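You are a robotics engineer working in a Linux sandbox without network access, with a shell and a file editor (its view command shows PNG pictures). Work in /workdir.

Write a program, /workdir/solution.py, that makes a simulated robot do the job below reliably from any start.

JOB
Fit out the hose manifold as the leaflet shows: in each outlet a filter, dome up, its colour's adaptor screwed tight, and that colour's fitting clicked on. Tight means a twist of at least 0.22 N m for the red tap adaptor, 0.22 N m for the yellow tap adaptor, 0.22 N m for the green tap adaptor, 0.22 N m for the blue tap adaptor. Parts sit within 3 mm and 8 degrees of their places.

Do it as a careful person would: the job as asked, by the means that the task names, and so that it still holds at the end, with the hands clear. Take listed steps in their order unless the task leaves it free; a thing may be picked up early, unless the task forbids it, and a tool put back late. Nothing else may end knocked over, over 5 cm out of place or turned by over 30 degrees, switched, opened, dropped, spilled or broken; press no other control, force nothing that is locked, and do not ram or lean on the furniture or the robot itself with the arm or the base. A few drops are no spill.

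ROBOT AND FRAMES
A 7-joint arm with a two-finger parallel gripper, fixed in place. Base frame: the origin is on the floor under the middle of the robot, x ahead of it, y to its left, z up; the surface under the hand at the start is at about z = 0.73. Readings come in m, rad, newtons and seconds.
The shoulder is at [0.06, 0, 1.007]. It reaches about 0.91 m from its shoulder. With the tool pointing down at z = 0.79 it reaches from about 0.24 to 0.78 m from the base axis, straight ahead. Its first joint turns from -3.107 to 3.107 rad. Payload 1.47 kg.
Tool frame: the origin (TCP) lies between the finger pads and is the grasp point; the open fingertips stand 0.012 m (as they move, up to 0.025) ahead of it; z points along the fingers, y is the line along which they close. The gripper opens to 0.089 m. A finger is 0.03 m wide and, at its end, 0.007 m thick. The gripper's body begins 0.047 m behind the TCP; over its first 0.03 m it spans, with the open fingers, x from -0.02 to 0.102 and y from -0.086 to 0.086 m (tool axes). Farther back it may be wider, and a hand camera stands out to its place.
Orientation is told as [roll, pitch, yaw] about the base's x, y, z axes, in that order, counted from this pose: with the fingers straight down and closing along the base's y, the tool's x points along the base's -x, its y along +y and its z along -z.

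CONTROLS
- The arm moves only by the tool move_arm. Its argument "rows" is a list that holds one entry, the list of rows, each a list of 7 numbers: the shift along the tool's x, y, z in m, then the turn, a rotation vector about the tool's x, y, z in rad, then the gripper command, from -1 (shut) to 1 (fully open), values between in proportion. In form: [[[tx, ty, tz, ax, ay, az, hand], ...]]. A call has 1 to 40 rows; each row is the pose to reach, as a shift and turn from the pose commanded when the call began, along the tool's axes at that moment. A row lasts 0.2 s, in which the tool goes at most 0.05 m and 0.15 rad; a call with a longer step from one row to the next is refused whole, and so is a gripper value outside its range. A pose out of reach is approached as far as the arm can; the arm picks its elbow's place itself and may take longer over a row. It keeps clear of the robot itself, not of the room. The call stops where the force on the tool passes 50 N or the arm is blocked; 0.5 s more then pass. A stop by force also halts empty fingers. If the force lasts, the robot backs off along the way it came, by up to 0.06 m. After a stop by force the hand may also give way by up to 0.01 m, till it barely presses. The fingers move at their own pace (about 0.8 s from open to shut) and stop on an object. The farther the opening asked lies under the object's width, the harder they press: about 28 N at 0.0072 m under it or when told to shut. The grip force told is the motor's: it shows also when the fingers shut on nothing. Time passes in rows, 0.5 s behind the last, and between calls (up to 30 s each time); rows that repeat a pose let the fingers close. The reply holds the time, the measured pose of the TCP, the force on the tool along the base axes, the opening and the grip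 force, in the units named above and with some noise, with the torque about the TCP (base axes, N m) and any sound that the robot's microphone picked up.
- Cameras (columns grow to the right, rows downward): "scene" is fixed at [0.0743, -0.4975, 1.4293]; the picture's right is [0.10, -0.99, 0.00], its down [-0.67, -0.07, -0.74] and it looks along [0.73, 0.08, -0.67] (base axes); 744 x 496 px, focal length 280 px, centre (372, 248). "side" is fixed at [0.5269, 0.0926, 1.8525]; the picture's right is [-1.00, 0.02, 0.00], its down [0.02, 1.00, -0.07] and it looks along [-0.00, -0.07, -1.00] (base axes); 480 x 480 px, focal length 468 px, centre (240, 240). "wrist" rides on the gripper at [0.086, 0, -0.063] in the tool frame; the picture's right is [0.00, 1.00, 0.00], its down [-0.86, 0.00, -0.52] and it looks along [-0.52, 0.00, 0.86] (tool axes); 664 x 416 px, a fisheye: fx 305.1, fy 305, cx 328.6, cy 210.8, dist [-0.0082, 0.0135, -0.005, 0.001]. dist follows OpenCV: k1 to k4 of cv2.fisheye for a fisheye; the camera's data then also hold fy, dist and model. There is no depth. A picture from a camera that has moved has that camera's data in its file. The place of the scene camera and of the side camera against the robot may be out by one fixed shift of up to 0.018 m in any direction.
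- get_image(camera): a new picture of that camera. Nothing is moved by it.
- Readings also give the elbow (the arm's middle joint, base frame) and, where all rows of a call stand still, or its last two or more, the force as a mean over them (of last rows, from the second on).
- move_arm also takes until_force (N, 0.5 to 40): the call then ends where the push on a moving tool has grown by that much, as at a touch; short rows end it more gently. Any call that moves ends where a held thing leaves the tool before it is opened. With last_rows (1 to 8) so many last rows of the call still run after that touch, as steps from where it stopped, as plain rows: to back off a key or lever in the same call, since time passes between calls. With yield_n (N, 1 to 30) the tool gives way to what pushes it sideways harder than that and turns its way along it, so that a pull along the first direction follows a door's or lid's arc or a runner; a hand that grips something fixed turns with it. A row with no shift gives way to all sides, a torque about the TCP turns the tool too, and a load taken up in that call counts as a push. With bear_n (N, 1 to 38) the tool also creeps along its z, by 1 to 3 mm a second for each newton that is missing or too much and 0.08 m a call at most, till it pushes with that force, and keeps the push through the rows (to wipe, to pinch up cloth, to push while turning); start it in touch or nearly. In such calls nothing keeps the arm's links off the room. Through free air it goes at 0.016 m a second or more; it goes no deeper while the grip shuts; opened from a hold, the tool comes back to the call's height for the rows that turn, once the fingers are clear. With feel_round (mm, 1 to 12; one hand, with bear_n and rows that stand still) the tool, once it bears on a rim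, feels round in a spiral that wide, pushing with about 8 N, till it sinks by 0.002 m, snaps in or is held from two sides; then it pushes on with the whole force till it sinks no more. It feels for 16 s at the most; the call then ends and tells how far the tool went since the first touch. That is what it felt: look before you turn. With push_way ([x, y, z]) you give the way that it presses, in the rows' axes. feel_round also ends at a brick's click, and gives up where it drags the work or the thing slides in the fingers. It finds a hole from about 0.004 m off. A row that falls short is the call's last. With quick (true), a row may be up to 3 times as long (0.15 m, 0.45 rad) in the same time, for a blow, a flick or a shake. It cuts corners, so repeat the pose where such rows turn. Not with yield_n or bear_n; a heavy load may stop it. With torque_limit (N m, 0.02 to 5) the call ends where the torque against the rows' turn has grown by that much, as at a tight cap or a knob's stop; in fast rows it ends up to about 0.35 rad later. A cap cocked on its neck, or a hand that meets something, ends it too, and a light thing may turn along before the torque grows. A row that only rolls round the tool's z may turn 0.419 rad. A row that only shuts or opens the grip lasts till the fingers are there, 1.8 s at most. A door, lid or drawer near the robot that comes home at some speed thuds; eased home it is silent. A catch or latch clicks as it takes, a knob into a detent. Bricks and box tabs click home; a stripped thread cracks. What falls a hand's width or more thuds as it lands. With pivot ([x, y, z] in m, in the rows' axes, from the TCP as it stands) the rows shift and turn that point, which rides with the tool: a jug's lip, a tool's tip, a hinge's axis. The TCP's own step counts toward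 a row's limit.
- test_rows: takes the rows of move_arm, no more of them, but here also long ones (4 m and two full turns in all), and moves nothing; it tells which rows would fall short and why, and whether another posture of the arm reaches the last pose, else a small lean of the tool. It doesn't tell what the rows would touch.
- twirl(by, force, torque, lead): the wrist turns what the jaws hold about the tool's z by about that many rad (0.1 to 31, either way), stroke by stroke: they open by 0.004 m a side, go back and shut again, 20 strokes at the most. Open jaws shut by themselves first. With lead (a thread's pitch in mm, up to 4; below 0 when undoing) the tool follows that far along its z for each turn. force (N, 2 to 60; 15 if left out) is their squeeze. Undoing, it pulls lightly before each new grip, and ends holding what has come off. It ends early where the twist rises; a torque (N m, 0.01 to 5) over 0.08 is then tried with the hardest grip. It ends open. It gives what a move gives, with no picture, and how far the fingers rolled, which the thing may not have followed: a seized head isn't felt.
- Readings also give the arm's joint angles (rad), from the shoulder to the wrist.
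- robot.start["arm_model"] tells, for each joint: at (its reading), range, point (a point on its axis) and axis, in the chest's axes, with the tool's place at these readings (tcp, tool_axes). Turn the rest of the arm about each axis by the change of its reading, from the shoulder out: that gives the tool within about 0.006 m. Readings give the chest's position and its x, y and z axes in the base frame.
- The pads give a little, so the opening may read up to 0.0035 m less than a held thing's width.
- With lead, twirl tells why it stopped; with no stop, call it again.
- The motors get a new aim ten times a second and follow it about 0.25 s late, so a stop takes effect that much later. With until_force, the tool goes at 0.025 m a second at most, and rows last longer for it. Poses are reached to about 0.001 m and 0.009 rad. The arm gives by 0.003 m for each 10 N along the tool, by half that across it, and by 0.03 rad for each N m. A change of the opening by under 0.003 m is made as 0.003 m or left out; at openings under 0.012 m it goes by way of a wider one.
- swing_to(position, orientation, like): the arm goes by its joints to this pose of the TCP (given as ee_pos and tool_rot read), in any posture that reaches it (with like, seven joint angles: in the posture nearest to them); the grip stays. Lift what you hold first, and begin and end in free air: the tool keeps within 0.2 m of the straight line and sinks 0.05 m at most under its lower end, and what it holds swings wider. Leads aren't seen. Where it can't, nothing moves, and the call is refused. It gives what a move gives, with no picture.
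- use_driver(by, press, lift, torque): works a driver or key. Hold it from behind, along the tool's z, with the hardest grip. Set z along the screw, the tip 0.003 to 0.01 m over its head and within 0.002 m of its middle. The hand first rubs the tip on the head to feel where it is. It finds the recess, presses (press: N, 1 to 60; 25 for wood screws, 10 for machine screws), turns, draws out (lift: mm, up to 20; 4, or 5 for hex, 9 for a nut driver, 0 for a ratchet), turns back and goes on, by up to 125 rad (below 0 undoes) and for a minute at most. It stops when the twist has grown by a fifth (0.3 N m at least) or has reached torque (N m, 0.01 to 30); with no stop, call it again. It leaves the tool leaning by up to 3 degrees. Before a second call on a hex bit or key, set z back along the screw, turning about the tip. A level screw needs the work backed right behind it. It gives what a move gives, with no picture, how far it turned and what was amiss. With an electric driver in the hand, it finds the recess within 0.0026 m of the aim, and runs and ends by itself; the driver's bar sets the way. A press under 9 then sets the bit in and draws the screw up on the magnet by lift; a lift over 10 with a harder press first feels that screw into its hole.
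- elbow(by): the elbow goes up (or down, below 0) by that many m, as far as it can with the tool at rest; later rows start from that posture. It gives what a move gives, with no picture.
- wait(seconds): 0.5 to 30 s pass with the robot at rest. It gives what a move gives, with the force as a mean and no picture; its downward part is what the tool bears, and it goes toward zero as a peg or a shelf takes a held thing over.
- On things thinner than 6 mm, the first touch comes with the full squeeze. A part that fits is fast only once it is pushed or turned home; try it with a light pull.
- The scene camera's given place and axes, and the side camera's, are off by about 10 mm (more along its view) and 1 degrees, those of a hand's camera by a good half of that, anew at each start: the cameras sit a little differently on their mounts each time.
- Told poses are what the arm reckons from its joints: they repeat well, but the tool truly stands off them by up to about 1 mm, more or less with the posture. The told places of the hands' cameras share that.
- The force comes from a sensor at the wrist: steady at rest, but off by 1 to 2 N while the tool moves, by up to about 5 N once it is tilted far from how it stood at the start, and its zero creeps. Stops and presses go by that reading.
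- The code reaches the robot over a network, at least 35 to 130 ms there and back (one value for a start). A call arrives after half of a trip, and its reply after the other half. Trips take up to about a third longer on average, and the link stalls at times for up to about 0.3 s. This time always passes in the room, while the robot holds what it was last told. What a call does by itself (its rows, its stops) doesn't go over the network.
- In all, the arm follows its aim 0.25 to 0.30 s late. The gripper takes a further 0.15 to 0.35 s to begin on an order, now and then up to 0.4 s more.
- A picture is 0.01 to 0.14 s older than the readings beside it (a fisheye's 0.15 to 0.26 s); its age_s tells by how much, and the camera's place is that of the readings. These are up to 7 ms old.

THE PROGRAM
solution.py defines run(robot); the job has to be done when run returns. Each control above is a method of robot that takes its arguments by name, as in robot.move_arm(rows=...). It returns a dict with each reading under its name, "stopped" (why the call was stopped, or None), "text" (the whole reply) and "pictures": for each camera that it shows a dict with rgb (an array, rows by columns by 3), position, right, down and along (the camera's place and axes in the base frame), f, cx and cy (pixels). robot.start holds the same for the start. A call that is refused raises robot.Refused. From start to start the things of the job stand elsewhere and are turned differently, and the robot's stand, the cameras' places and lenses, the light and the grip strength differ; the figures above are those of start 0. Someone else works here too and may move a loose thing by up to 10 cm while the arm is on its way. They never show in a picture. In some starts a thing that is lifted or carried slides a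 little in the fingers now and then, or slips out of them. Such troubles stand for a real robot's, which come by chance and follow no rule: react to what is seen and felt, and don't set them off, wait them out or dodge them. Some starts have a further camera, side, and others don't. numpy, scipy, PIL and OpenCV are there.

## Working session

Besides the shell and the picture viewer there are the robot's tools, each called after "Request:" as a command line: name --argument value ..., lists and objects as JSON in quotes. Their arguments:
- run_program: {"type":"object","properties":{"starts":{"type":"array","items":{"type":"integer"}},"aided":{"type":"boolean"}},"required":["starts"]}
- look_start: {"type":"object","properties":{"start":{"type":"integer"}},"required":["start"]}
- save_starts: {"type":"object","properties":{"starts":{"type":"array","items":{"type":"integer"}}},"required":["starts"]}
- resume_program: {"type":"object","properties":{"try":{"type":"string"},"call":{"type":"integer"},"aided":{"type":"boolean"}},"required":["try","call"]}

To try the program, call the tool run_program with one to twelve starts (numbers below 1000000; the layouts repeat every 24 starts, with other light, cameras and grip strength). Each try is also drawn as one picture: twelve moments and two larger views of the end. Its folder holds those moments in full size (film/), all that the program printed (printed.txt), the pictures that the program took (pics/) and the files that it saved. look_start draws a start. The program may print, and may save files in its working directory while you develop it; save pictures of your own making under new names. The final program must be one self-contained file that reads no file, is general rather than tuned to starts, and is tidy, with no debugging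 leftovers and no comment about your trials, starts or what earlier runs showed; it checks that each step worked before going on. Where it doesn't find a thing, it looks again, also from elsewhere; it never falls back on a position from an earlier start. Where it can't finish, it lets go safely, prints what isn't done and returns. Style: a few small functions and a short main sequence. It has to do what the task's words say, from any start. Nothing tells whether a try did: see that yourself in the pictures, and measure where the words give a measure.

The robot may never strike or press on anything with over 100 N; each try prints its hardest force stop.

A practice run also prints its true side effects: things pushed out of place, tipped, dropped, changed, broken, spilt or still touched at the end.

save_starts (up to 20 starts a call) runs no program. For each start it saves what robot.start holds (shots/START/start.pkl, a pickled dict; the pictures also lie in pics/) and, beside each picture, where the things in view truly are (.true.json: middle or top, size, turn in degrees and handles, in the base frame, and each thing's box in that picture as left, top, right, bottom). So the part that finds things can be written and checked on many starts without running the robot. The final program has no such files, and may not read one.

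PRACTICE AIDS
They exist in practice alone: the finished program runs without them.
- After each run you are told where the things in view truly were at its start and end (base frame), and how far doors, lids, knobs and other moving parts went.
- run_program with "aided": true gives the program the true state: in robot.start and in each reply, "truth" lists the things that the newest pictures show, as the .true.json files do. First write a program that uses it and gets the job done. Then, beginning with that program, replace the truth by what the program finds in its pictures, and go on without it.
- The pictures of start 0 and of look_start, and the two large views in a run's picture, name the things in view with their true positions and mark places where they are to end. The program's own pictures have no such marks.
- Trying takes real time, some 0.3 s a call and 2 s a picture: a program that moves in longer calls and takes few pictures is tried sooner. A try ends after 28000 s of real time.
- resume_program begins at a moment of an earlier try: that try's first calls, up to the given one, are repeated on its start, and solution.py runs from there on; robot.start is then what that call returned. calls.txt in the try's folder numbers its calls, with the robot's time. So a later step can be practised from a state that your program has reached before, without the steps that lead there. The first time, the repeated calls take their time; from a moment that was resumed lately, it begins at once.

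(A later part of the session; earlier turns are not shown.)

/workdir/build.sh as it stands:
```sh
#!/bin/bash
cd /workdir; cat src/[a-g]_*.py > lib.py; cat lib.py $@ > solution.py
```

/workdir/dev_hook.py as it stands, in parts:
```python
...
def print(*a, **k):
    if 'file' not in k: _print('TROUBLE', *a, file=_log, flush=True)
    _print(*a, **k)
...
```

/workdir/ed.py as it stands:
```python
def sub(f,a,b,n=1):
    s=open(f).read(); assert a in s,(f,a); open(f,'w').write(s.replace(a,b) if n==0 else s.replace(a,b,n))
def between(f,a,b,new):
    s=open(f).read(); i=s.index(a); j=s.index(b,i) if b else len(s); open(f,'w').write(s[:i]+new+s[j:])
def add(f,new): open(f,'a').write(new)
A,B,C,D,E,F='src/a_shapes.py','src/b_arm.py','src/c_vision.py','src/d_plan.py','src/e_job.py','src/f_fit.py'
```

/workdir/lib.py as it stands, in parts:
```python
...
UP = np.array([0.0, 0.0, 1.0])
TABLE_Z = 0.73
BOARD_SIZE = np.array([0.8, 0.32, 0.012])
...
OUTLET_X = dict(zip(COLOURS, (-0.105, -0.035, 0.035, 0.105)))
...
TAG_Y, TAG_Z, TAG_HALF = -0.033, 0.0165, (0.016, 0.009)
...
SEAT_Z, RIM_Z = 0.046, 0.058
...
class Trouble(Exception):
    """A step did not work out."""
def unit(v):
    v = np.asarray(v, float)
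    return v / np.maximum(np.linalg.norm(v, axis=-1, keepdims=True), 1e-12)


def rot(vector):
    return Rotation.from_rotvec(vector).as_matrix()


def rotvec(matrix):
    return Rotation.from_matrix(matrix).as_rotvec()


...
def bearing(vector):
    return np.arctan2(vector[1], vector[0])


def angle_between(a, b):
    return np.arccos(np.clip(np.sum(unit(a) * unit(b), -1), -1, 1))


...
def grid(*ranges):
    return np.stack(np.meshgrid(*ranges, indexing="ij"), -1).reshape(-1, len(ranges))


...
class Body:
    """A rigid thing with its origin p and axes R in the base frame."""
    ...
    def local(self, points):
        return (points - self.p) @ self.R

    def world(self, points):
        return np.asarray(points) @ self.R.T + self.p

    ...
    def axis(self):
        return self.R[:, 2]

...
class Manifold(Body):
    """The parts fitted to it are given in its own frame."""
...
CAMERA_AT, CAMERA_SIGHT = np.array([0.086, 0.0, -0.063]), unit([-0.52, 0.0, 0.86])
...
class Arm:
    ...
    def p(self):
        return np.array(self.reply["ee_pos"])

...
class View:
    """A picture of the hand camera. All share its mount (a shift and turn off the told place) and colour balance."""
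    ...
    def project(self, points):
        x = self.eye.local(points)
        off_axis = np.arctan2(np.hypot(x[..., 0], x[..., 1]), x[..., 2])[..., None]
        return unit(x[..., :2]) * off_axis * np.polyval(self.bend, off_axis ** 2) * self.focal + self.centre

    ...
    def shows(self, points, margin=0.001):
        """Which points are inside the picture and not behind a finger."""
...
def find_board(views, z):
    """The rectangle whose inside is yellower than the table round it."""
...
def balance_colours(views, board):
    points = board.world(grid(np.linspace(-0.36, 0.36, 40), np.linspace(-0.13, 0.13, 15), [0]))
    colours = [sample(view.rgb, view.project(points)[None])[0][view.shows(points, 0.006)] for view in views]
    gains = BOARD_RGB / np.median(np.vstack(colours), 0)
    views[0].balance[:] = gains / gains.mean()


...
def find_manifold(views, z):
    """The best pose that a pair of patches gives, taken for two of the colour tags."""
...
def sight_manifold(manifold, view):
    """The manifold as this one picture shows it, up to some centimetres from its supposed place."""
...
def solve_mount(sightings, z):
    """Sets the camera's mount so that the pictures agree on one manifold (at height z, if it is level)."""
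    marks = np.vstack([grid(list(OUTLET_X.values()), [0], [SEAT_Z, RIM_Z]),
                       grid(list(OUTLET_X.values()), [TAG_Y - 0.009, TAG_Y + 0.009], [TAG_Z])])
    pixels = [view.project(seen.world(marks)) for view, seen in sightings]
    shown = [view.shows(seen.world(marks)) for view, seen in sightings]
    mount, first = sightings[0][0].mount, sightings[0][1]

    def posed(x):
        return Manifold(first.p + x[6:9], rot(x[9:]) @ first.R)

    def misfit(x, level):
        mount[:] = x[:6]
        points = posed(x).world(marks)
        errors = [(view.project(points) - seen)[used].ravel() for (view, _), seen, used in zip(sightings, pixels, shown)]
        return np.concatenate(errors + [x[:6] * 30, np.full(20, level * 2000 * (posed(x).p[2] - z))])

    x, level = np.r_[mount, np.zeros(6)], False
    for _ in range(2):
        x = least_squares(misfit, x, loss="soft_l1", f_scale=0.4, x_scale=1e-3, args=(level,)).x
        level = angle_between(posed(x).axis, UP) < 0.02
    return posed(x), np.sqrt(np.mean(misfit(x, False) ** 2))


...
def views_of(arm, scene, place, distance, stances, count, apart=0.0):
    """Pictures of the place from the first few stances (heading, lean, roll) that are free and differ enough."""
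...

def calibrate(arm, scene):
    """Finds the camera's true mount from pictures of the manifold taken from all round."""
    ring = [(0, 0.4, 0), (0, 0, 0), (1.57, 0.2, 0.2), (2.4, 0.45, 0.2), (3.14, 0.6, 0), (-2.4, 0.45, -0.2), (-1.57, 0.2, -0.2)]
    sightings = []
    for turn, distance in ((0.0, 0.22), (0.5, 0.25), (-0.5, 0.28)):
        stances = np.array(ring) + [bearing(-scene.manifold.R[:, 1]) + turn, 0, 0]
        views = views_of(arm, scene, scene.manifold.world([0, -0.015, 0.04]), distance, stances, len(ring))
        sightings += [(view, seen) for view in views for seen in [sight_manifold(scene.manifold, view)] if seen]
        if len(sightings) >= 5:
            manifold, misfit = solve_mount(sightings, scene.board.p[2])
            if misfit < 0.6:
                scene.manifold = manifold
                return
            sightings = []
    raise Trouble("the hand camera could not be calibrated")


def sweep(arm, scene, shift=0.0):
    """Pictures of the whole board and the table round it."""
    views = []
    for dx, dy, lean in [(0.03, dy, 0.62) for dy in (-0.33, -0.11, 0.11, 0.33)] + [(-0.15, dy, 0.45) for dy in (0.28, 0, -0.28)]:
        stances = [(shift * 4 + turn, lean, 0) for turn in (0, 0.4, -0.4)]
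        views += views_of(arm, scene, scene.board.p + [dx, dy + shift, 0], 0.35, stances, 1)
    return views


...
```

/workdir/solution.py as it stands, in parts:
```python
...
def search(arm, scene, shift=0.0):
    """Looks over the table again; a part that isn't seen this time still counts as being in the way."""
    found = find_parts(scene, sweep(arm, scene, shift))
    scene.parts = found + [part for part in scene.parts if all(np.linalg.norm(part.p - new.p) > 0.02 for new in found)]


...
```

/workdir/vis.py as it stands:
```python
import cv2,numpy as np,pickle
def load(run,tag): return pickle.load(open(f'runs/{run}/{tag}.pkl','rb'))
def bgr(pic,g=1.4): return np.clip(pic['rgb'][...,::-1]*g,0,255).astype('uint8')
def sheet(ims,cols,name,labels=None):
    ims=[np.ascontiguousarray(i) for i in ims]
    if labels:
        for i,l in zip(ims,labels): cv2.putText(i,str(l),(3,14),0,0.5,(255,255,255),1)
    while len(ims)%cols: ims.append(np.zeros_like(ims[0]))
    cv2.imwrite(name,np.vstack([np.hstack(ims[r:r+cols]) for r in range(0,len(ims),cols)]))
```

```bash
cd /workdir && cat > cal_cache.py <<'EOF'
from dev import *
import sys,os
C=np.c_[[0,1,0],unit([-0.86,0,-0.52]),CAMERA_SIGHT]
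def first(run,n=22):
    out=[]; mount=np.zeros(6); bal=np.ones(3,'float32')
    for f in sorted(glob.glob(f'runs/{run}/pics/*wrist.json'),key=lambda f:int(f.split('/')[-1][:-11]))[1:n]:
        d=json.load(open(f)); d['rgb']=cv2.imread(f[:-4]+'png')[...,::-1].copy()
        R=np.c_[d['right'],d['down'],d['along']]@C.T
        out.append(View(d,mount,bal,Body(d['position']-R@CAMERA_AT,R),0.089))
    return out
if __name__=='__main__':
  os.makedirs('cal',exist_ok=True)
  for run in sys.argv[1:]:
    run=run.split('/')[-1]
    V=first(run)
    for n in range(2,6):
        board=find_board(V[:n],TABLE_Z+BOARD_SIZE[2])
        if board is None: continue
        balance_colours(V[:n],board); m=find_manifold(V[:n],board.p[2])
        if m is not None: break
    k=n
    while abs(np.linalg.norm(V[k].told.p-m.world([0,-.015,.04]))-0.22)<0.004: k+=1
    j=k
    while j<k+7 and V[j].told.p[2]>0.742+0.3: j+=1
    S=[(v,sight_manifold(m,v)) for v in V[:k]]
    good=[s for s in S[n:] if s[1]]
    if len(good)<5: print(run,'few',n,k,len(good)); continue
    mm,mis=solve_mount(good,board.p[2])
    S+=[(v,sight_manifold(Manifold(mm.p,mm.R),v)) for v in V[k:j]]
    # keep sightings as pixel marks, independent of the mount
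    marks = np.vstack([grid(list(OUTLET_X.values()), [0], [SEAT_Z, RIM_Z]), grid(list(OUTLET_X.values()), [TAG_Y - 0.009, TAG_Y + 0.009], [TAG_Z])])
    mt=V[0].mount.copy(); out=[]
    for i,(v,s) in enumerate(S):
        v.mount[:]=0 if i<k else mt
        if s: out.append(('first' if i<n else 'ring' if i<k else 'sweep',v,v.project(s.world(marks)),v.shows(s.world(marks))))
    for v in V: v.rgb=None
    pickle.dump((out,mm.p,mm.R,mt),open(f'cal/{run}.pkl','wb'))
    print(run,n,k-n,j-k,''.join(str(int(s is not None)) for v,s in S),round(mis,2),mt*1000,np.degrees(bearing(mm.R[:,0])).round(2),mm.axis[:2],flush=True)
EOF
(OMP_NUM_THREADS=1 python3 cal_cache.py runs/037_* runs/031_* runs/028_* > c1.txt 2>&1 & OMP_NUM_THREADS=1 python3 cal_cache.py runs/033_* runs/032_* runs/030_* > c2.txt 2>&1 & wait); cat c1.txt c2.txt | cut -c1-170
```

```text
037_start9612 2 6 7 111111111111111 0.15 [ 1.4349  0.498   2.6381  3.2271 -1.2035 -1.8169] 105.41 [0.0006 0.0011]
037_start9613 2 6 7 101111111111111 0.13 [ -1.4397  -1.3057  -7.1619  -5.3701 -11.1351  -2.5637] -95.74 [-0.0008  0.0023]
037_start9614 2 6 7 111111110111110 0.14 [5.1213 1.0649 6.779  5.5035 6.0393 3.8707] -159.12 [-0.0016  0.0005]
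037_start9615 2 5 7 11111111111111 0.16 [-3.3641  1.5579 -4.0657  2.4603  1.8423  2.567 ] -89.81 [-0.0015 -0.0042]
037_start9616 2 5 7 11111111111111 0.11 [ 2.9602 -3.0196 -5.424   2.7038  2.8759 -0.1883] -93.4 [ 0.0019 -0.0027]
037_start9617 2 6 7 111111111111111 0.15 [ -1.2655   1.076  -10.1812  10.1729   5.1703  -9.1906] 90.43 [-0.0004 -0.0006]
037_start9618 2 7 7 1111111111111111 0.16 [ 1.178  -4.6101 -3.3093 -2.1461 -5.6505  6.4178] -113.5 [-0.0012 -0.0001]
037_start9619 2 6 7 111111110011111 0.13 [ 0.3165  0.8445  2.4197 -1.683   5.2535 -5.7097] 173.49 [-0.0007  0.0015]
037_start9620 2 7 7 1111111111111111 0.13 [ 1.6734  6.4552  7.0056 -2.1507  3.8483  4.865 ] 123.37 [ 0.0009 -0.    ]
037_start9621 2 7 7 1111111111111111 0.14 [ 0.8336  1.1441 -4.5247  3.2584  3.519   3.7276] 79.26 [-0.0011 -0.0002]
037_start9622 2 6 7 111111111111111 0.22 [  6.4247  -0.764   14.1758  -1.8757  10.4228 -38.2373] -89.73 [-0.0014  0.0119]
037_start9623 2 6 7 111111110011111 0.12 [ 8.4272  4.4479 -5.5184 -3.8741  3.3957 -2.6358] -161.53 [-0.0008  0.0018]
031_start100 2 7 7 1111111111111111 0.17 [-2.5426 -0.8677  0.5281  3.7135 -1.9885 -6.2803] 127.97 [0.0015 0.0002]
031_start101 2 6 7 111111110100011 0.16 [ 3.4668  9.736  13.5384  8.3633 -9.592   0.8494] -33.36 [-0.0683 -0.0008]
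031_start102 2 6 7 111111110011111 0.24 [ 2.2139  1.3357  7.1854 -0.7108  6.436   8.3211] -124.55 [-0.0027  0.0011]
031_start103 2 7 7 1111111111111111 0.13 [ 0.117   2.709  -5.5888 -7.6629  4.8929 -7.6037] -104.72 [0.0015 0.0011]
031_start104 2 7 7 1111111111111111 0.12 [ 2.876  -6.1689 -4.8768 -1.5017  6.3572  2.3022] -92.04 [-0.0025 -0.0018]
031_start105 2 7 7 1111111111111111 0.15 [ 2.4315  5.1539 -1.5841 -5.4231  6.9931 -0.6052] 62.9 [-0.0023  0.    ]
031_start106 2 5 7 11111111111111 0.13 [-0.25   -2.954   3.0454  5.5916  6.1828 -4.1158] -91.15 [0.0049 0.0016]
031_start107 2 6 7 101111111101011 0.11 [-2.539  -5.8277  2.0408  3.2588 -0.7009 -3.9413] -25.46 [0.0012 0.0014]
031_start108 2 6 7 111111111111111 0.12 [-0.4625  5.3236  1.3252  4.1576 -3.5812 -9.614 ] 105.6 [ 0.0008 -0.0001]
031_start109 2 6 7 101111111111111 0.13 [ 0.3484 -0.9266  3.7126  1.4746  3.2726 -0.1434] -95.76 [-0.0015  0.0017]
031_start110 2 6 7 111111111111110 0.14 [-3.8311 -1.8799 -4.7597 -6.4354 -3.1547  4.0561] -158.66 [-0.0006  0.0035]
031_start111 2 5 7 11111111111111 0.09 [ 3.5342  1.7677  2.7411 -3.4031 -4.7135  1.8143] -89.23 [ 0.0018 -0.0003]
028_start16 2 5 7 11111111111111 0.11 [-2.2379  3.4762 -1.1383  4.1549  1.2069  4.9851] -92.98 [-0.0014 -0.0026]
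028_start17 2 6 7 111111111111111 0.11 [ 0.927   4.252  -2.6     9.6713 -3.6017 -7.1563] 90.61 [-0.0028 -0.0011]
028_start18 2 7 7 1111111111111111 0.16 [ 2.6937  1.4189 -3.6723 -2.1476  0.8681 -0.0504] -113.44 [-0.      0.0016]
028_start19 2 6 7 111111110111111 0.16 [ 2.3111 -4.5909 -3.3614 -3.758   3.5282  5.6618] 172.95 [-0.001   0.0002]
028_start23 2 6 7 111111110011111 0.2 [-2.7655 -2.9444 -1.3564 15.7184 -4.8965  4.4442] -161.39 [0.0001 0.0024]
028_start25 2 7 7 1111111111111111 0.12 [  7.5786   0.0481 -10.6176   2.3202  -2.3057  -0.0175] 116.22 [-0.0003  0.0023]
028_start26 2 6 7 111111111101111 0.2 [ 2.4611  8.1715  2.3604 -6.9315 -0.4019  6.8355] -8.76 [ 0.0002 -0.0012]
028_start29 2 6 7 111111111101011 0.15 [ -1.8014  -1.5042   7.8878   4.2524  -8.9153 -13.816 ] -32.46 [-0.0724  0.0026]
028_start31 2 7 7 1111111111111111 0.13 [10.498  -1.7777  5.3621  4.6031 -3.1486  8.3097] -105.35 [-0.002  0.   ]
028_start33 2 7 7 1111111111111111 0.09 [ 2.3695  0.1445  4.8833 -8.9436  9.5754  7.0904] 62.53 [-0.0022 -0.0006]
028_start34 2 5 7 11111111111111 0.12 [-4.4079  1.6877 -5.9496  2.4459  3.0364  6.3581] -91.21 [0.0011 0.0023]
028_start39 2 5 7 11111111111111 0.17 [ 2.6527 -3.0487  8.3132  6.448   4.0629 -5.1817] -89.46 [-0.0029  0.0004]
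033_start4800 few 2 6 4
033_start4801 2 7 7 1111111111111111 0.14 [ 2.2754 -0.2007 -7.4762  7.0976 17.7581 -6.8858] 116.39 [-0.0009 -0.0016]
033_start4802 2 6 7 111111111101011 0.15 [-7.3251  0.2589  4.5801  6.0404  3.0563  1.9171] -8.75 [ 0.0018 -0.0004]
033_start4803 2 6 7 111111111111111 0.14 [-3.1253 -0.9837  4.4227 -4.2634 -0.684   3.9936] 93.69 [-0.0014  0.    ]
033_start4804 2 7 7 1111111111111111 0.12 [  3.5908  -3.2236  -5.0741 -17.5535   3.9173   6.4364] 127.6 [-0.0012  0.0018]
033_start4805 2 6 7 111111110101011 0.13 [  2.3659  -0.1288   4.652  -12.1145  -0.3726   3.1427] -33.12 [-0.0744 -0.0001]
033_start4806 2 6 7 111111111011111 0.18 [ 0.4027 -8.4773  7.1566  1.3776 -8.1151  5.5726] -124.28 [-0.0002 -0.0013]
033_start4807 2 7 7 1111111110111111 0.17 [ 0.2399 -4.0894 -6.8772  9.5952 -7.328   6.2041] -105.58 [-0.0008 -0.0014]
033_start4808 2 7 7 1111111111111111 0.16 [ 0.0804  1.7543  2.3709 -1.9882  1.1243 -4.3171] -92.2 [-0.0025 -0.0006]
033_start4809 2 7 7 1111111111111111 0.14 [  5.8191  -2.1351   8.3352 -10.5016  -3.5387   5.8341] 61.77 [-0.0006  0.0025]
033_start4810 2 5 7 11111111111111 0.1 [ 0.2693 -3.537   3.9408 -2.8568 -9.5971  8.8202] -92.08 [-0.0041 -0.002 ]
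033_start4811 2 6 7 101111111101011 0.11 [ -8.0178  -0.0291   9.0256  -5.2795   4.7075 -10.7635] -25.12 [-0.0015  0.0018]
032_start112 2 5 7 11111111111111 0.13 [-3.7382 -2.5302  2.4907  7.7365 -6.566   3.9985] -93.3 [ 0.0016 -0.0003]
032_start113 2 6 7 111111111111111 0.12 [-3.784   0.35   -1.7935 -4.902  -1.8894 -8.433 ] 90.42 [-0.0001  0.0003]
032_start114 2 7 7 1111111111111111 0.12 [ 0.375   4.3173 -8.5304  0.7613 -7.6515  2.0126] -113.63 [-0.0019 -0.0007]
032_start115 2 6 7 111111111011111 0.18 [-0.196   6.6979  6.9723 -7.5122 -2.8891 16.7192] 172.66 [-0.0034 -0.0032]
032_start116 2 7 7 1111111111111111 0.17 [-0.1468  3.0895  0.7425  5.9523  0.2095 -2.0314] 123.77 [ 0.0016 -0.0006]
032_start117 2 7 7 1111111111111111 0.17 [ 2.443  -4.9682 -4.7321  2.5893 -5.6588 -0.3622] 79.0 [-0.0028 -0.    ]
032_start118 2 6 7 111111111111111 0.14 [ -0.7575   1.93    -3.6312 -16.08    -0.3157  10.9436] -91.82 [ 0.0011 -0.0002]
032_start119 2 6 7 111111111011111 0.11 [-2.5485 -1.3006 -9.9795  9.8804  5.189  -0.3851] -161.54 [-0.0001 -0.0005]
032_start120 few 2 6 4
032_start121 2 7 7 1111111111111111 0.14 [ -4.7414  -0.9366   8.6476  -7.6813  -0.0278 -11.2352] 116.8 [ 0.0011 -0.0015]
032_start122 2 6 7 111111111101011 0.1 [-1.2067  0.9152 -2.0867 -7.4497 -3.6462 -0.427 ] -8.4 [-0.0007  0.0051]
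032_start123 2 6 7 111111111111111 0.09 [-3.9178 -0.6701  3.8519  6.0405 -0.9153  3.7197] 92.98 [-0.0011  0.0022]
030_start24 few 2 6 4
030_start27 2 6 7 111111111111111 0.22 [-1.262   3.7732  2.7064  5.6694  2.6597  3.752 ] 94.18 [-0.0049 -0.0023]
030_start28 2 7 7 1111111111111111 0.14 [-1.6686 -0.2373  0.0234 12.5919 10.8569 -0.9444] 127.93 [ 0.0005 -0.0003]
030_start30 2 6 7 111111110111111 0.13 [ 3.6853 -1.1911 -9.5919 11.6234  5.4907  1.6901] -124.61 [-0.0017  0.0003]
030_start32 2 7 7 1111111111111111 0.14 [ 3.8694 -3.4942 15.1568  1.7549  6.8073 -3.746 ] -92.24 [-0.0032 -0.0007]
030_start35 2 6 7 101111111101011 0.18 [ 3.6585 -2.4441  3.3198 -5.8608 -8.3798 -3.7384] -25.84 [0.0019 0.0009]
030_start36 2 6 7 111111111111111 0.23 [  5.2105   0.6214   5.1317  -2.4121 -10.3345   6.7432] 105.01 [-0.0038  0.0011]
030_start37 2 6 7 101111111111111 0.1 [-2.4701 -3.2379 10.2906 -2.7384 -8.6761  3.7911] -96.17 [-0.0017 -0.0004]
030_start38 2 6 7 111111110111110 0.16 [-3.4873 -0.5706 -6.78    0.3527  3.1041  0.0431] -159.2 [-0.004  -0.0006]
030_start45 2 7 7 1111111111111111 0.17 [-7.5079 -2.794  -2.4731 -2.157  -2.9612 14.9516] 78.27 [0.0004 0.0024]
030_start46 2 6 7 111111111111111 0.12 [ -1.9109   4.6679   4.4732   1.0506 -10.794    6.6399] -92.8 [ 0.0013 -0.0033]
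030_start58 2 5 7 11111111111111 0.1 [ 2.7985  1.7931 -6.3523  0.2838 -2.5161  2.0797] -91.6 [-0.0002  0.0003]
```

```bash
cd /workdir && cat > cal_eval.py <<'EOF'
from dev import *
import sys
marks = np.vstack([grid(list(OUTLET_X.values()), [0], [SEAT_Z, RIM_Z]), grid(list(OUTLET_X.values()), [TAG_Y - 0.009, TAG_Y + 0.009], [TAG_Z])])
def solve(S,p,R,z=0.742,flat=0,prior=30,fs=0.4):
    mount=S[0][1].mount
    posed=lambda x:Manifold(p+x[6:9],rot(x[9:])@R)
    def errs(x):
        mount[:]=x[:6]; P=posed(x).world(marks)
        return [(v.project(P)-px)[u].ravel() for _,v,px,u in S]
    def misfit(x,level):
        m=posed(x)
        return np.concatenate(errs(x)+[x[:6]*prior,np.full(20,level*2000*(m.p[2]-z)),np.tile(level*flat*m.axis[:2],20)])
    x,level=np.zeros(12),False
    for _ in range(2):
        x=least_squares(misfit,x,loss='soft_l1',f_scale=fs,x_scale=1e-3,args=(level,)).x
        level=angle_between(posed(x).axis,UP)<0.02
    return x[:6].copy(),posed(x),[np.sqrt(np.mean(e**2)) for e in errs(x)]
def load(run): return pickle.load(open(f'cal/{run}.pkl','rb'))
if __name__=='__main__':
  for run in sys.argv[1:]:
    S,p,R,mt=load(run)
    for names in (('ring',),('ring','first'),('ring','first','sweep')):
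        for flat in (0,100):
            T=[s for s in S if s[0] in names]
            mo,m,e=solve(T,p,R,flat=flat)
            print(names,flat,(mo*1000).round(1),np.degrees(bearing(m.R[:,0])).round(2),m.axis[:2],np.round(e,2))
    for n,v,px,u in S: print(n,u.sum(),v.told.R[:,2],round(bearing(v.told.R[:,0]),2))
EOF
python3 cal_eval.py 037_start9622 032_start118; sed -n 1,30p runs/037_start9622/calls.txt | tail -22
```

```text
('ring',) 0 [  6.4  -0.8  14.2  -1.9  10.4 -38.2] -89.73 [-0.0014  0.0119] [0.11 0.12 0.1  0.16 0.22 0.41]
('ring',) 100 [ 8.5 -0.5 14.2 -1.9  0.4 -1.2] -91.83 [-0.0001  0.0009] [0.1  0.19 0.12 0.22 0.21 0.5 ]
('ring', 'first') 0 [ 9.4 -0.6 14.2 -2.4 -3.6 -0.3] -91.92 [-0.0007  0.0009] [0.28 0.13 0.11 0.2  0.14 0.24 0.2  0.54]
('ring', 'first') 100 [ 9.4 -0.6 14.2 -2.4 -3.6 -0.2] -91.92 [-0.0001  0.0003] [0.27 0.13 0.12 0.2  0.14 0.24 0.2  0.55]
('ring', 'first', 'sweep') 0 [ 9.9 -0.4 14.1 -1.6 -5.6 -0.1] -91.94 [-0.0002  0.0002] [0.32 0.13 0.15 0.24 0.15 0.24 0.18 0.6  0.25 0.19 0.11 0.08 0.05 0.06 0.31]
('ring', 'first', 'sweep') 100 [ 9.9 -0.4 14.1 -1.6 -5.6 -0.1] -91.94 [-0.0001  0.0001] [0.32 0.13 0.15 0.25 0.15 0.23 0.18 0.6  0.25 0.19 0.11 0.08 0.05 0.06 0.31]
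first 8 [ 0.0462 -0.031  -0.9985] -2.07
first 16 [ 0.0459  0.0247 -0.9986] -1.07
ring 16 [ 0.5157 -0.0187 -0.8565] 1.54
ring 16 [ 0.1817  0.3333 -0.9251] -3.13
ring 16 [ 0.0466  0.1904 -0.9806] -2.26
ring 16 [ 0.0577 -0.0019 -0.9983] -1.61
ring 16 [ 0.0293 -0.1928 -0.9808] -0.96
ring 16 [ 0.1558 -0.348  -0.9245] -0.08
sweep 8 [ 0.0752  0.0001 -0.9972] -1.57
sweep 12 [ 0.0793 -0.0018 -0.9968] -1.57
sweep 10 [ 0.0751  0.001  -0.9972] -1.57
sweep 14 [ 0.074  -0.004  -0.9973] -1.57
sweep 16 [-0.0915 -0.0041 -0.9958] -1.57
sweep 16 [-0.097  -0.0014 -0.9953] -1.57
sweep 16 [-0.0943 -0.0016 -0.9955] -1.57
('ring',) 0 [ -0.8   1.9  -3.6 -16.1  -0.3  10.9] -91.82 [ 0.0011 -0.0002] [0.13 0.08 0.18 0.2  0.14 0.07]
('ring',) 100 [ -0.8   2.   -3.6 -15.9  -0.2  10.5] -91.79 [ 0.0002 -0.    ] [0.13 0.07 0.18 0.2  0.14 0.08]
('ring', 'first') 0 [ -1.1   2.4  -3.7 -13.9   1.   11.5] -91.84 [ 0.0005 -0.0001] [0.22 0.16 0.16 0.06 0.21 0.21 0.14 0.09]
('ring', 'first') 100 [ -1.1   2.4  -3.7 -13.9   1.   11.5] -91.84 [ 0.0001 -0.    ] [0.22 0.16 0.16 0.07 0.21 0.21 0.14 0.09]
('ring', 'first', 'sweep') 0 [ -0.8   2.4  -3.7 -14.2  -0.   13.1] -91.93 [0.002 0.   ] [0.15 0.28 0.16 0.07 0.23 0.22 0.13 0.08 0.27 0.19 0.13 0.15 0.08 0.09 0.1 ]
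('ring', 'first', 'sweep') 100 [ -0.8   2.4  -3.7 -14.1  -0.   13.1] -91.93 [0.0005 0.    ] [0.15 0.28 0.16 0.07 0.23 0.22 0.12 0.08 0.28 0.2  0.14 0.16 0.09 0.09 0.1 ]
first 9 [ 0.0514 -0.031  -0.9982] -2.07
first 16 [ 0.0512  0.0284 -0.9983] -1.07
ring 16 [ 0.5185 -0.0071 -0.8551] 1.55
ring 16 [ 0.1799  0.3347 -0.925 ] -3.12
ring 16 [ 0.045   0.1946 -0.9799] -2.24
ring 16 [ 0.0561 -0.0013 -0.9984] -1.59
ring 16 [ 0.04   -0.1949 -0.98  ] -0.93
ring 16 [ 0.1651 -0.3435 -0.9245] -0.06
sweep 14 [ 0.0803 -0.0007 -0.9968] -1.56
sweep 10 [ 0.0809 -0.0033 -0.9967] -1.57
sweep 9 [ 0.0758 -0.0003 -0.9971] -1.57
sweep 14 [ 0.0793 -0.0012 -0.9968] -1.57
sweep 16 [-0.0919  0.0011 -0.9958] -1.57
sweep 16 [-0.0925  0.0014 -0.9957] -1.57
sweep 16 [-0.0907 -0.0004 -0.9959] -1.57
9 15.4 s get_image
10 21.8 s swing_to
11 22.9 s wait
12 23.0 s get_image
13 24.5 s swing_to
14 25.6 s wait
15 25.7 s get_image
16 27.3 s swing_to
17 28.4 s wait
18 28.5 s get_image
19 30.8 s swing_to
20 31.9 s wait
21 32.0 s get_image
22 34.1 s swing_to
23 35.2 s wait
24 35.3 s get_image
25 38.5 s swing_to
26 39.6 s wait
27 39.7 s get_image
28 41.7 s swing_to
29 42.8 s wait
30 42.9 s get_image
```

```bash
cd /workdir && cat > cal_all.py <<'EOF'
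from cal_eval import *
C=np.c_[[0,1,0],unit([-0.86,0,-0.52]),CAMERA_SIGHT]
pts=np.array([[0,0,0.0],[0,0,0.07],[0,0.1,0.07],[0,-0.1,0.07]])
def where(mo):
    cam=Body(CAMERA_AT,C); eye=Body(cam.world(mo[:3]),C@rot(mo[3:])); return eye
rows={}
for f in sorted(glob.glob('cal/*.pkl')):
    run=f[4:-4]; S,p,R,mt=load(run)
    ref,mr,_=solve(S,p,R,flat=100); er=where(ref)
    for name,names,flat in (('ring',('ring',),0),('ring+flat',('ring',),100),('+first',('ring','first'),0),('+first+flat',('ring','first'),100)):
        mo,m,e=solve([s for s in S if s[0] in names],p,R,flat=flat)
        d=where(mo).world(er.local(pts))-pts
        rows.setdefault(name,[]).append([*(np.linalg.norm(d,axis=1)*1000),abs(np.degrees(rotvec(m.R@mr.R.T)[2])),np.sqrt(np.mean(np.square(e)))])
for k,v in rows.items():
    v=np.array(v); print(k,'median',np.median(v,0).round(2),'95%',np.percentile(v,95,0).round(2),'max',v.max(0).round(2))
EOF
OMP_NUM_THREADS=1 python3 cal_all.py
```

```text
ring median [0.28 0.21 0.47 0.51 0.21 0.14] 95% [0.6  0.44 1.29 1.29 0.68 0.21] max [0.89 1.   4.25 4.26 2.22 0.26]
ring+flat median [0.29 0.19 0.42 0.35 0.17 0.14] 95% [0.66 0.45 0.9  0.89 0.45 0.23] max [0.88 0.79 1.16 1.28 0.6  0.26]
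+first median [0.22 0.16 0.21 0.22 0.05 0.15] 95% [0.49 0.32 0.42 0.51 0.17 0.22] max [0.84 0.83 0.66 1.03 0.22 0.26]
+first+flat median [0.23 0.17 0.21 0.22 0.05 0.16] 95% [0.5  0.35 0.43 0.58 0.17 0.23] max [0.86 0.85 0.69 1.05 0.22 0.26]
```

```bash
cd /workdir && cat > e.py <<'EOF'
from ed import *
between(E,'def calibrate(arm, scene):','def sweep(','''def calibrate(arm, scene, views):
    """Finds the camera's true mount from these pictures of the manifold and more that are taken from all round."""
    ring = [(0, 0.4, 0), (0, 0, 0), (1.57, 0.2, 0.2), (2.4, 0.45, 0.2), (3.14, 0.6, 0), (-2.4, 0.45, -0.2), (-1.57, 0.2, -0.2)]
    for turn, distance in ((0.0, 0.22), (0.5, 0.25), (-0.5, 0.28)):
        stances = np.array(ring) + [bearing(-scene.manifold.R[:, 1]) + turn, 0, 0]
        views = views + views_of(arm, scene, scene.manifold.world([0, -0.015, 0.04]), distance, stances, len(ring))
        sightings = [(view, seen) for view in views for seen in [sight_manifold(scene.manifold, view)] if seen]
        if len(sightings) >= 7:
            manifold, misfit = solve_mount(sightings, scene.board.p[2])
            if misfit < 0.6:
                scene.manifold = manifold
                return
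            views = []
    raise Trouble("the hand camera could not be calibrated")


''')
sub(E,'    calibrate(arm, scene)\n','    calibrate(arm, scene, first_views)\n')
sub(C,'''one manifold (at height z, if it is level)."""''','''one manifold (flat at height z, if it is about level)."""''')
sub(C,'''        points = posed(x).world(marks)
        errors = [(view.project(points) - seen)[used].ravel() for (view, _), seen, used in zip(sightings, pixels, shown)]
        return np.concatenate(errors + [x[:6] * 30, np.full(20, level * 2000 * (posed(x).p[2] - z))])
''','''        manifold = posed(x)
        points = manifold.world(marks)
        errors = [(view.project(points) - seen)[used].ravel() for (view, _), seen, used in zip(sightings, pixels, shown)]
        uneven = np.r_[2000 * (manifold.p[2] - z), 100 * manifold.axis[:2]]
        return np.concatenate(errors + [x[:6] * 30, np.tile(level * uneven, 20)])
''')
EOF
python3 e.py && ./build.sh && cat > cal_chk.py <<'EOF'
from cal_cache import *
for run in sys.argv[1:]:
    run=run.split('/')[-1]
    V=first(run)
    for n in range(2,6):
        board=find_board(V[:n],TABLE_Z+BOARD_SIZE[2])
        if board is None: continue
        balance_colours(V[:n],board); m=find_manifold(V[:n],board.p[2])
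        if m is not None: break
    k=n
    while min(abs(np.linalg.norm(V[k].told.p-m.world([0,-.015,.04]))-d) for d in (0.22,0.25))<0.004: k+=1
    S=[(v,s) for v in V[:k] for s in [sight_manifold(m,v)] if s]
    mm,mis=solve_mount(S,board.p[2])
    print(run,len(S),round(mis,2),(V[0].mount*1000).round(1),np.degrees(bearing(mm.R[:,0])).round(2),mm.p,mm.axis[:2],flush=True)
EOF
(OMP_NUM_THREADS=1 python3 cal_chk.py runs/037_* > c1.txt 2>&1 & OMP_NUM_THREADS=1 python3 cal_chk.py runs/033_* runs/031_start101 runs/028_start29  > c2.txt 2>&1 & wait); cat c1.txt c2.txt | cut -c1-170
```

```text
037_start9612 8 0.15 [ 1.4  0.8  2.7  4.6 -1.2 -1.9] 105.41 [ 0.503  -0.0081  0.742 ] [0.     0.0004]
037_start9613 7 0.11 [ -1.1  -1.3  -7.2  -5.4 -12.7   3.3] -96.08 [ 0.4908 -0.164   0.742 ] [-0.0001  0.0003]
037_start9614 8 0.13 [ 5.   1.1  6.8  5.6  6.9 -3.3] -158.72 [ 0.4638 -0.0657  0.742 ] [0. 0.]
037_start9615 7 0.17 [-4.6  0.7 -4.  -1.2  7.4 -3.7] -89.43 [0.5575 0.0518 0.742 ] [ 0.0002 -0.0001]
037_start9616 7 0.12 [ 2.3 -3.1 -5.4  2.4  5.6 -7. ] -93.01 [0.5462 0.0343 0.742 ] [ 0.0005 -0.0001]
037_start9617 8 0.15 [ -1.1   0.3 -10.1   6.7   4.6  -6.6] 90.28 [0.4697 0.0822 0.742 ] [-0.0002  0.    ]
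037_start9618 9 0.15 [ 1.1 -4.7 -3.3 -2.4 -5.3  9. ] -113.65 [0.4974 0.0036 0.742 ] [-0.0002 -0.0003]
037_start9619 8 0.12 [ 0.5  0.5  2.4 -3.   4.5 -3.3] 173.34 [0.4638 0.0945 0.742 ] [-0.0005  0.0002]
037_start9620 9 0.12 [ 1.7  6.5  7.  -1.9  4.2 -0.2] 123.67 [0.4726 0.0795 0.742 ] [ 0.0005 -0.0004]
037_start9621 9 0.14 [ 0.4  0.9 -4.5  2.3  5.3  6.3] 79.13 [0.4878 0.1323 0.742 ] [-0.0002  0.0002]
037_start9622 8 0.24 [ 9.4 -0.6 14.2 -2.4 -3.6 -0.2] -91.92 [0.5016 0.1191 0.742 ] [-0.0001  0.0003]
037_start9623 8 0.12 [ 8.2  3.8 -5.6 -6.5  4.4 -2. ] -161.56 [0.4767 0.0704 0.742 ] [0.0002 0.0002]
033_start4800 9 0.2 [ 3.6  0.9 19.2 -1.5 -0.4  0.3] 96.46 [0.5823 0.2748 0.742 ] [-0.0005  0.0002]
033_start4801 9 0.14 [ 1.9 -0.7 -7.4  4.9 19.3 -7.7] 116.46 [0.5021 0.0169 0.742 ] [-0.0002 -0.0006]
033_start4802 8 0.15 [-7.9  0.2  4.6  5.8  5.4 -3.7] -8.42 [0.4721 0.0383 0.742 ] [0.0003 0.    ]
033_start4803 8 0.12 [-3.2 -1.2  4.5 -5.3 -0.3  3.7] 93.72 [0.4658 0.0492 0.742 ] [-0.0003  0.    ]
033_start4804 9 0.11 [  3.6  -3.6  -5.  -19.1   3.8   2.5] 127.81 [0.4838 0.0472 0.742 ] [-0.0005  0.0005]
033_start4805 8 0.11 [  2.2  -0.2   4.6 -12.3   0.3   0.9] -32.99 [ 0.4731 -0.0169  0.7428] [-0.0741  0.0008]
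033_start4806 8 0.19 [-0.4 -8.8  7.2 -0.1 -4.9  4.6] -124.21 [0.4812 0.196  0.742 ] [ 0.0002 -0.0001]
033_start4807 9 0.16 [-0.1 -4.6 -6.9  7.4 -6.2 -1.1] -105.16 [0.5233 0.2606 0.742 ] [ 0.0002 -0.0001]
033_start4808 9 0.16 [-0.3  1.2  2.3 -4.2  2.8 -6.2] -92.09 [0.5026 0.1955 0.742 ] [-0.0003  0.    ]
033_start4809 9 0.14 [  5.5  -2.5   8.3 -11.7  -2.2  -5.4] 62.41 [ 0.4782 -0.008   0.742 ] [-0.0005  0.0002]
033_start4810 7 0.11 [-0.5 -4.1  3.9 -5.3 -6.  -1.7] -91.46 [0.5587 0.0305 0.742 ] [-0.0004  0.0003]
033_start4811 7 0.12 [-7.2 -0.1  9.  -5.3  1.   1.7] -25.84 [ 0.4755 -0.1025  0.742 ] [0.0004 0.0002]
031_start101 8 0.16 [  3.7  10.1  13.5   9.8 -10.2  -6.6] -32.94 [ 0.4704 -0.0156  0.7411] [-0.0693 -0.0006]
028_start29 8 0.18 [ -0.6  -1.5   7.7   4.4 -14.2  -3.4] -33.07 [ 0.4711 -0.0178  0.7413] [-0.0702  0.0017]
```

```bash
cd /workdir && cp solution.py final_038.py
```

```text
(no output)
```

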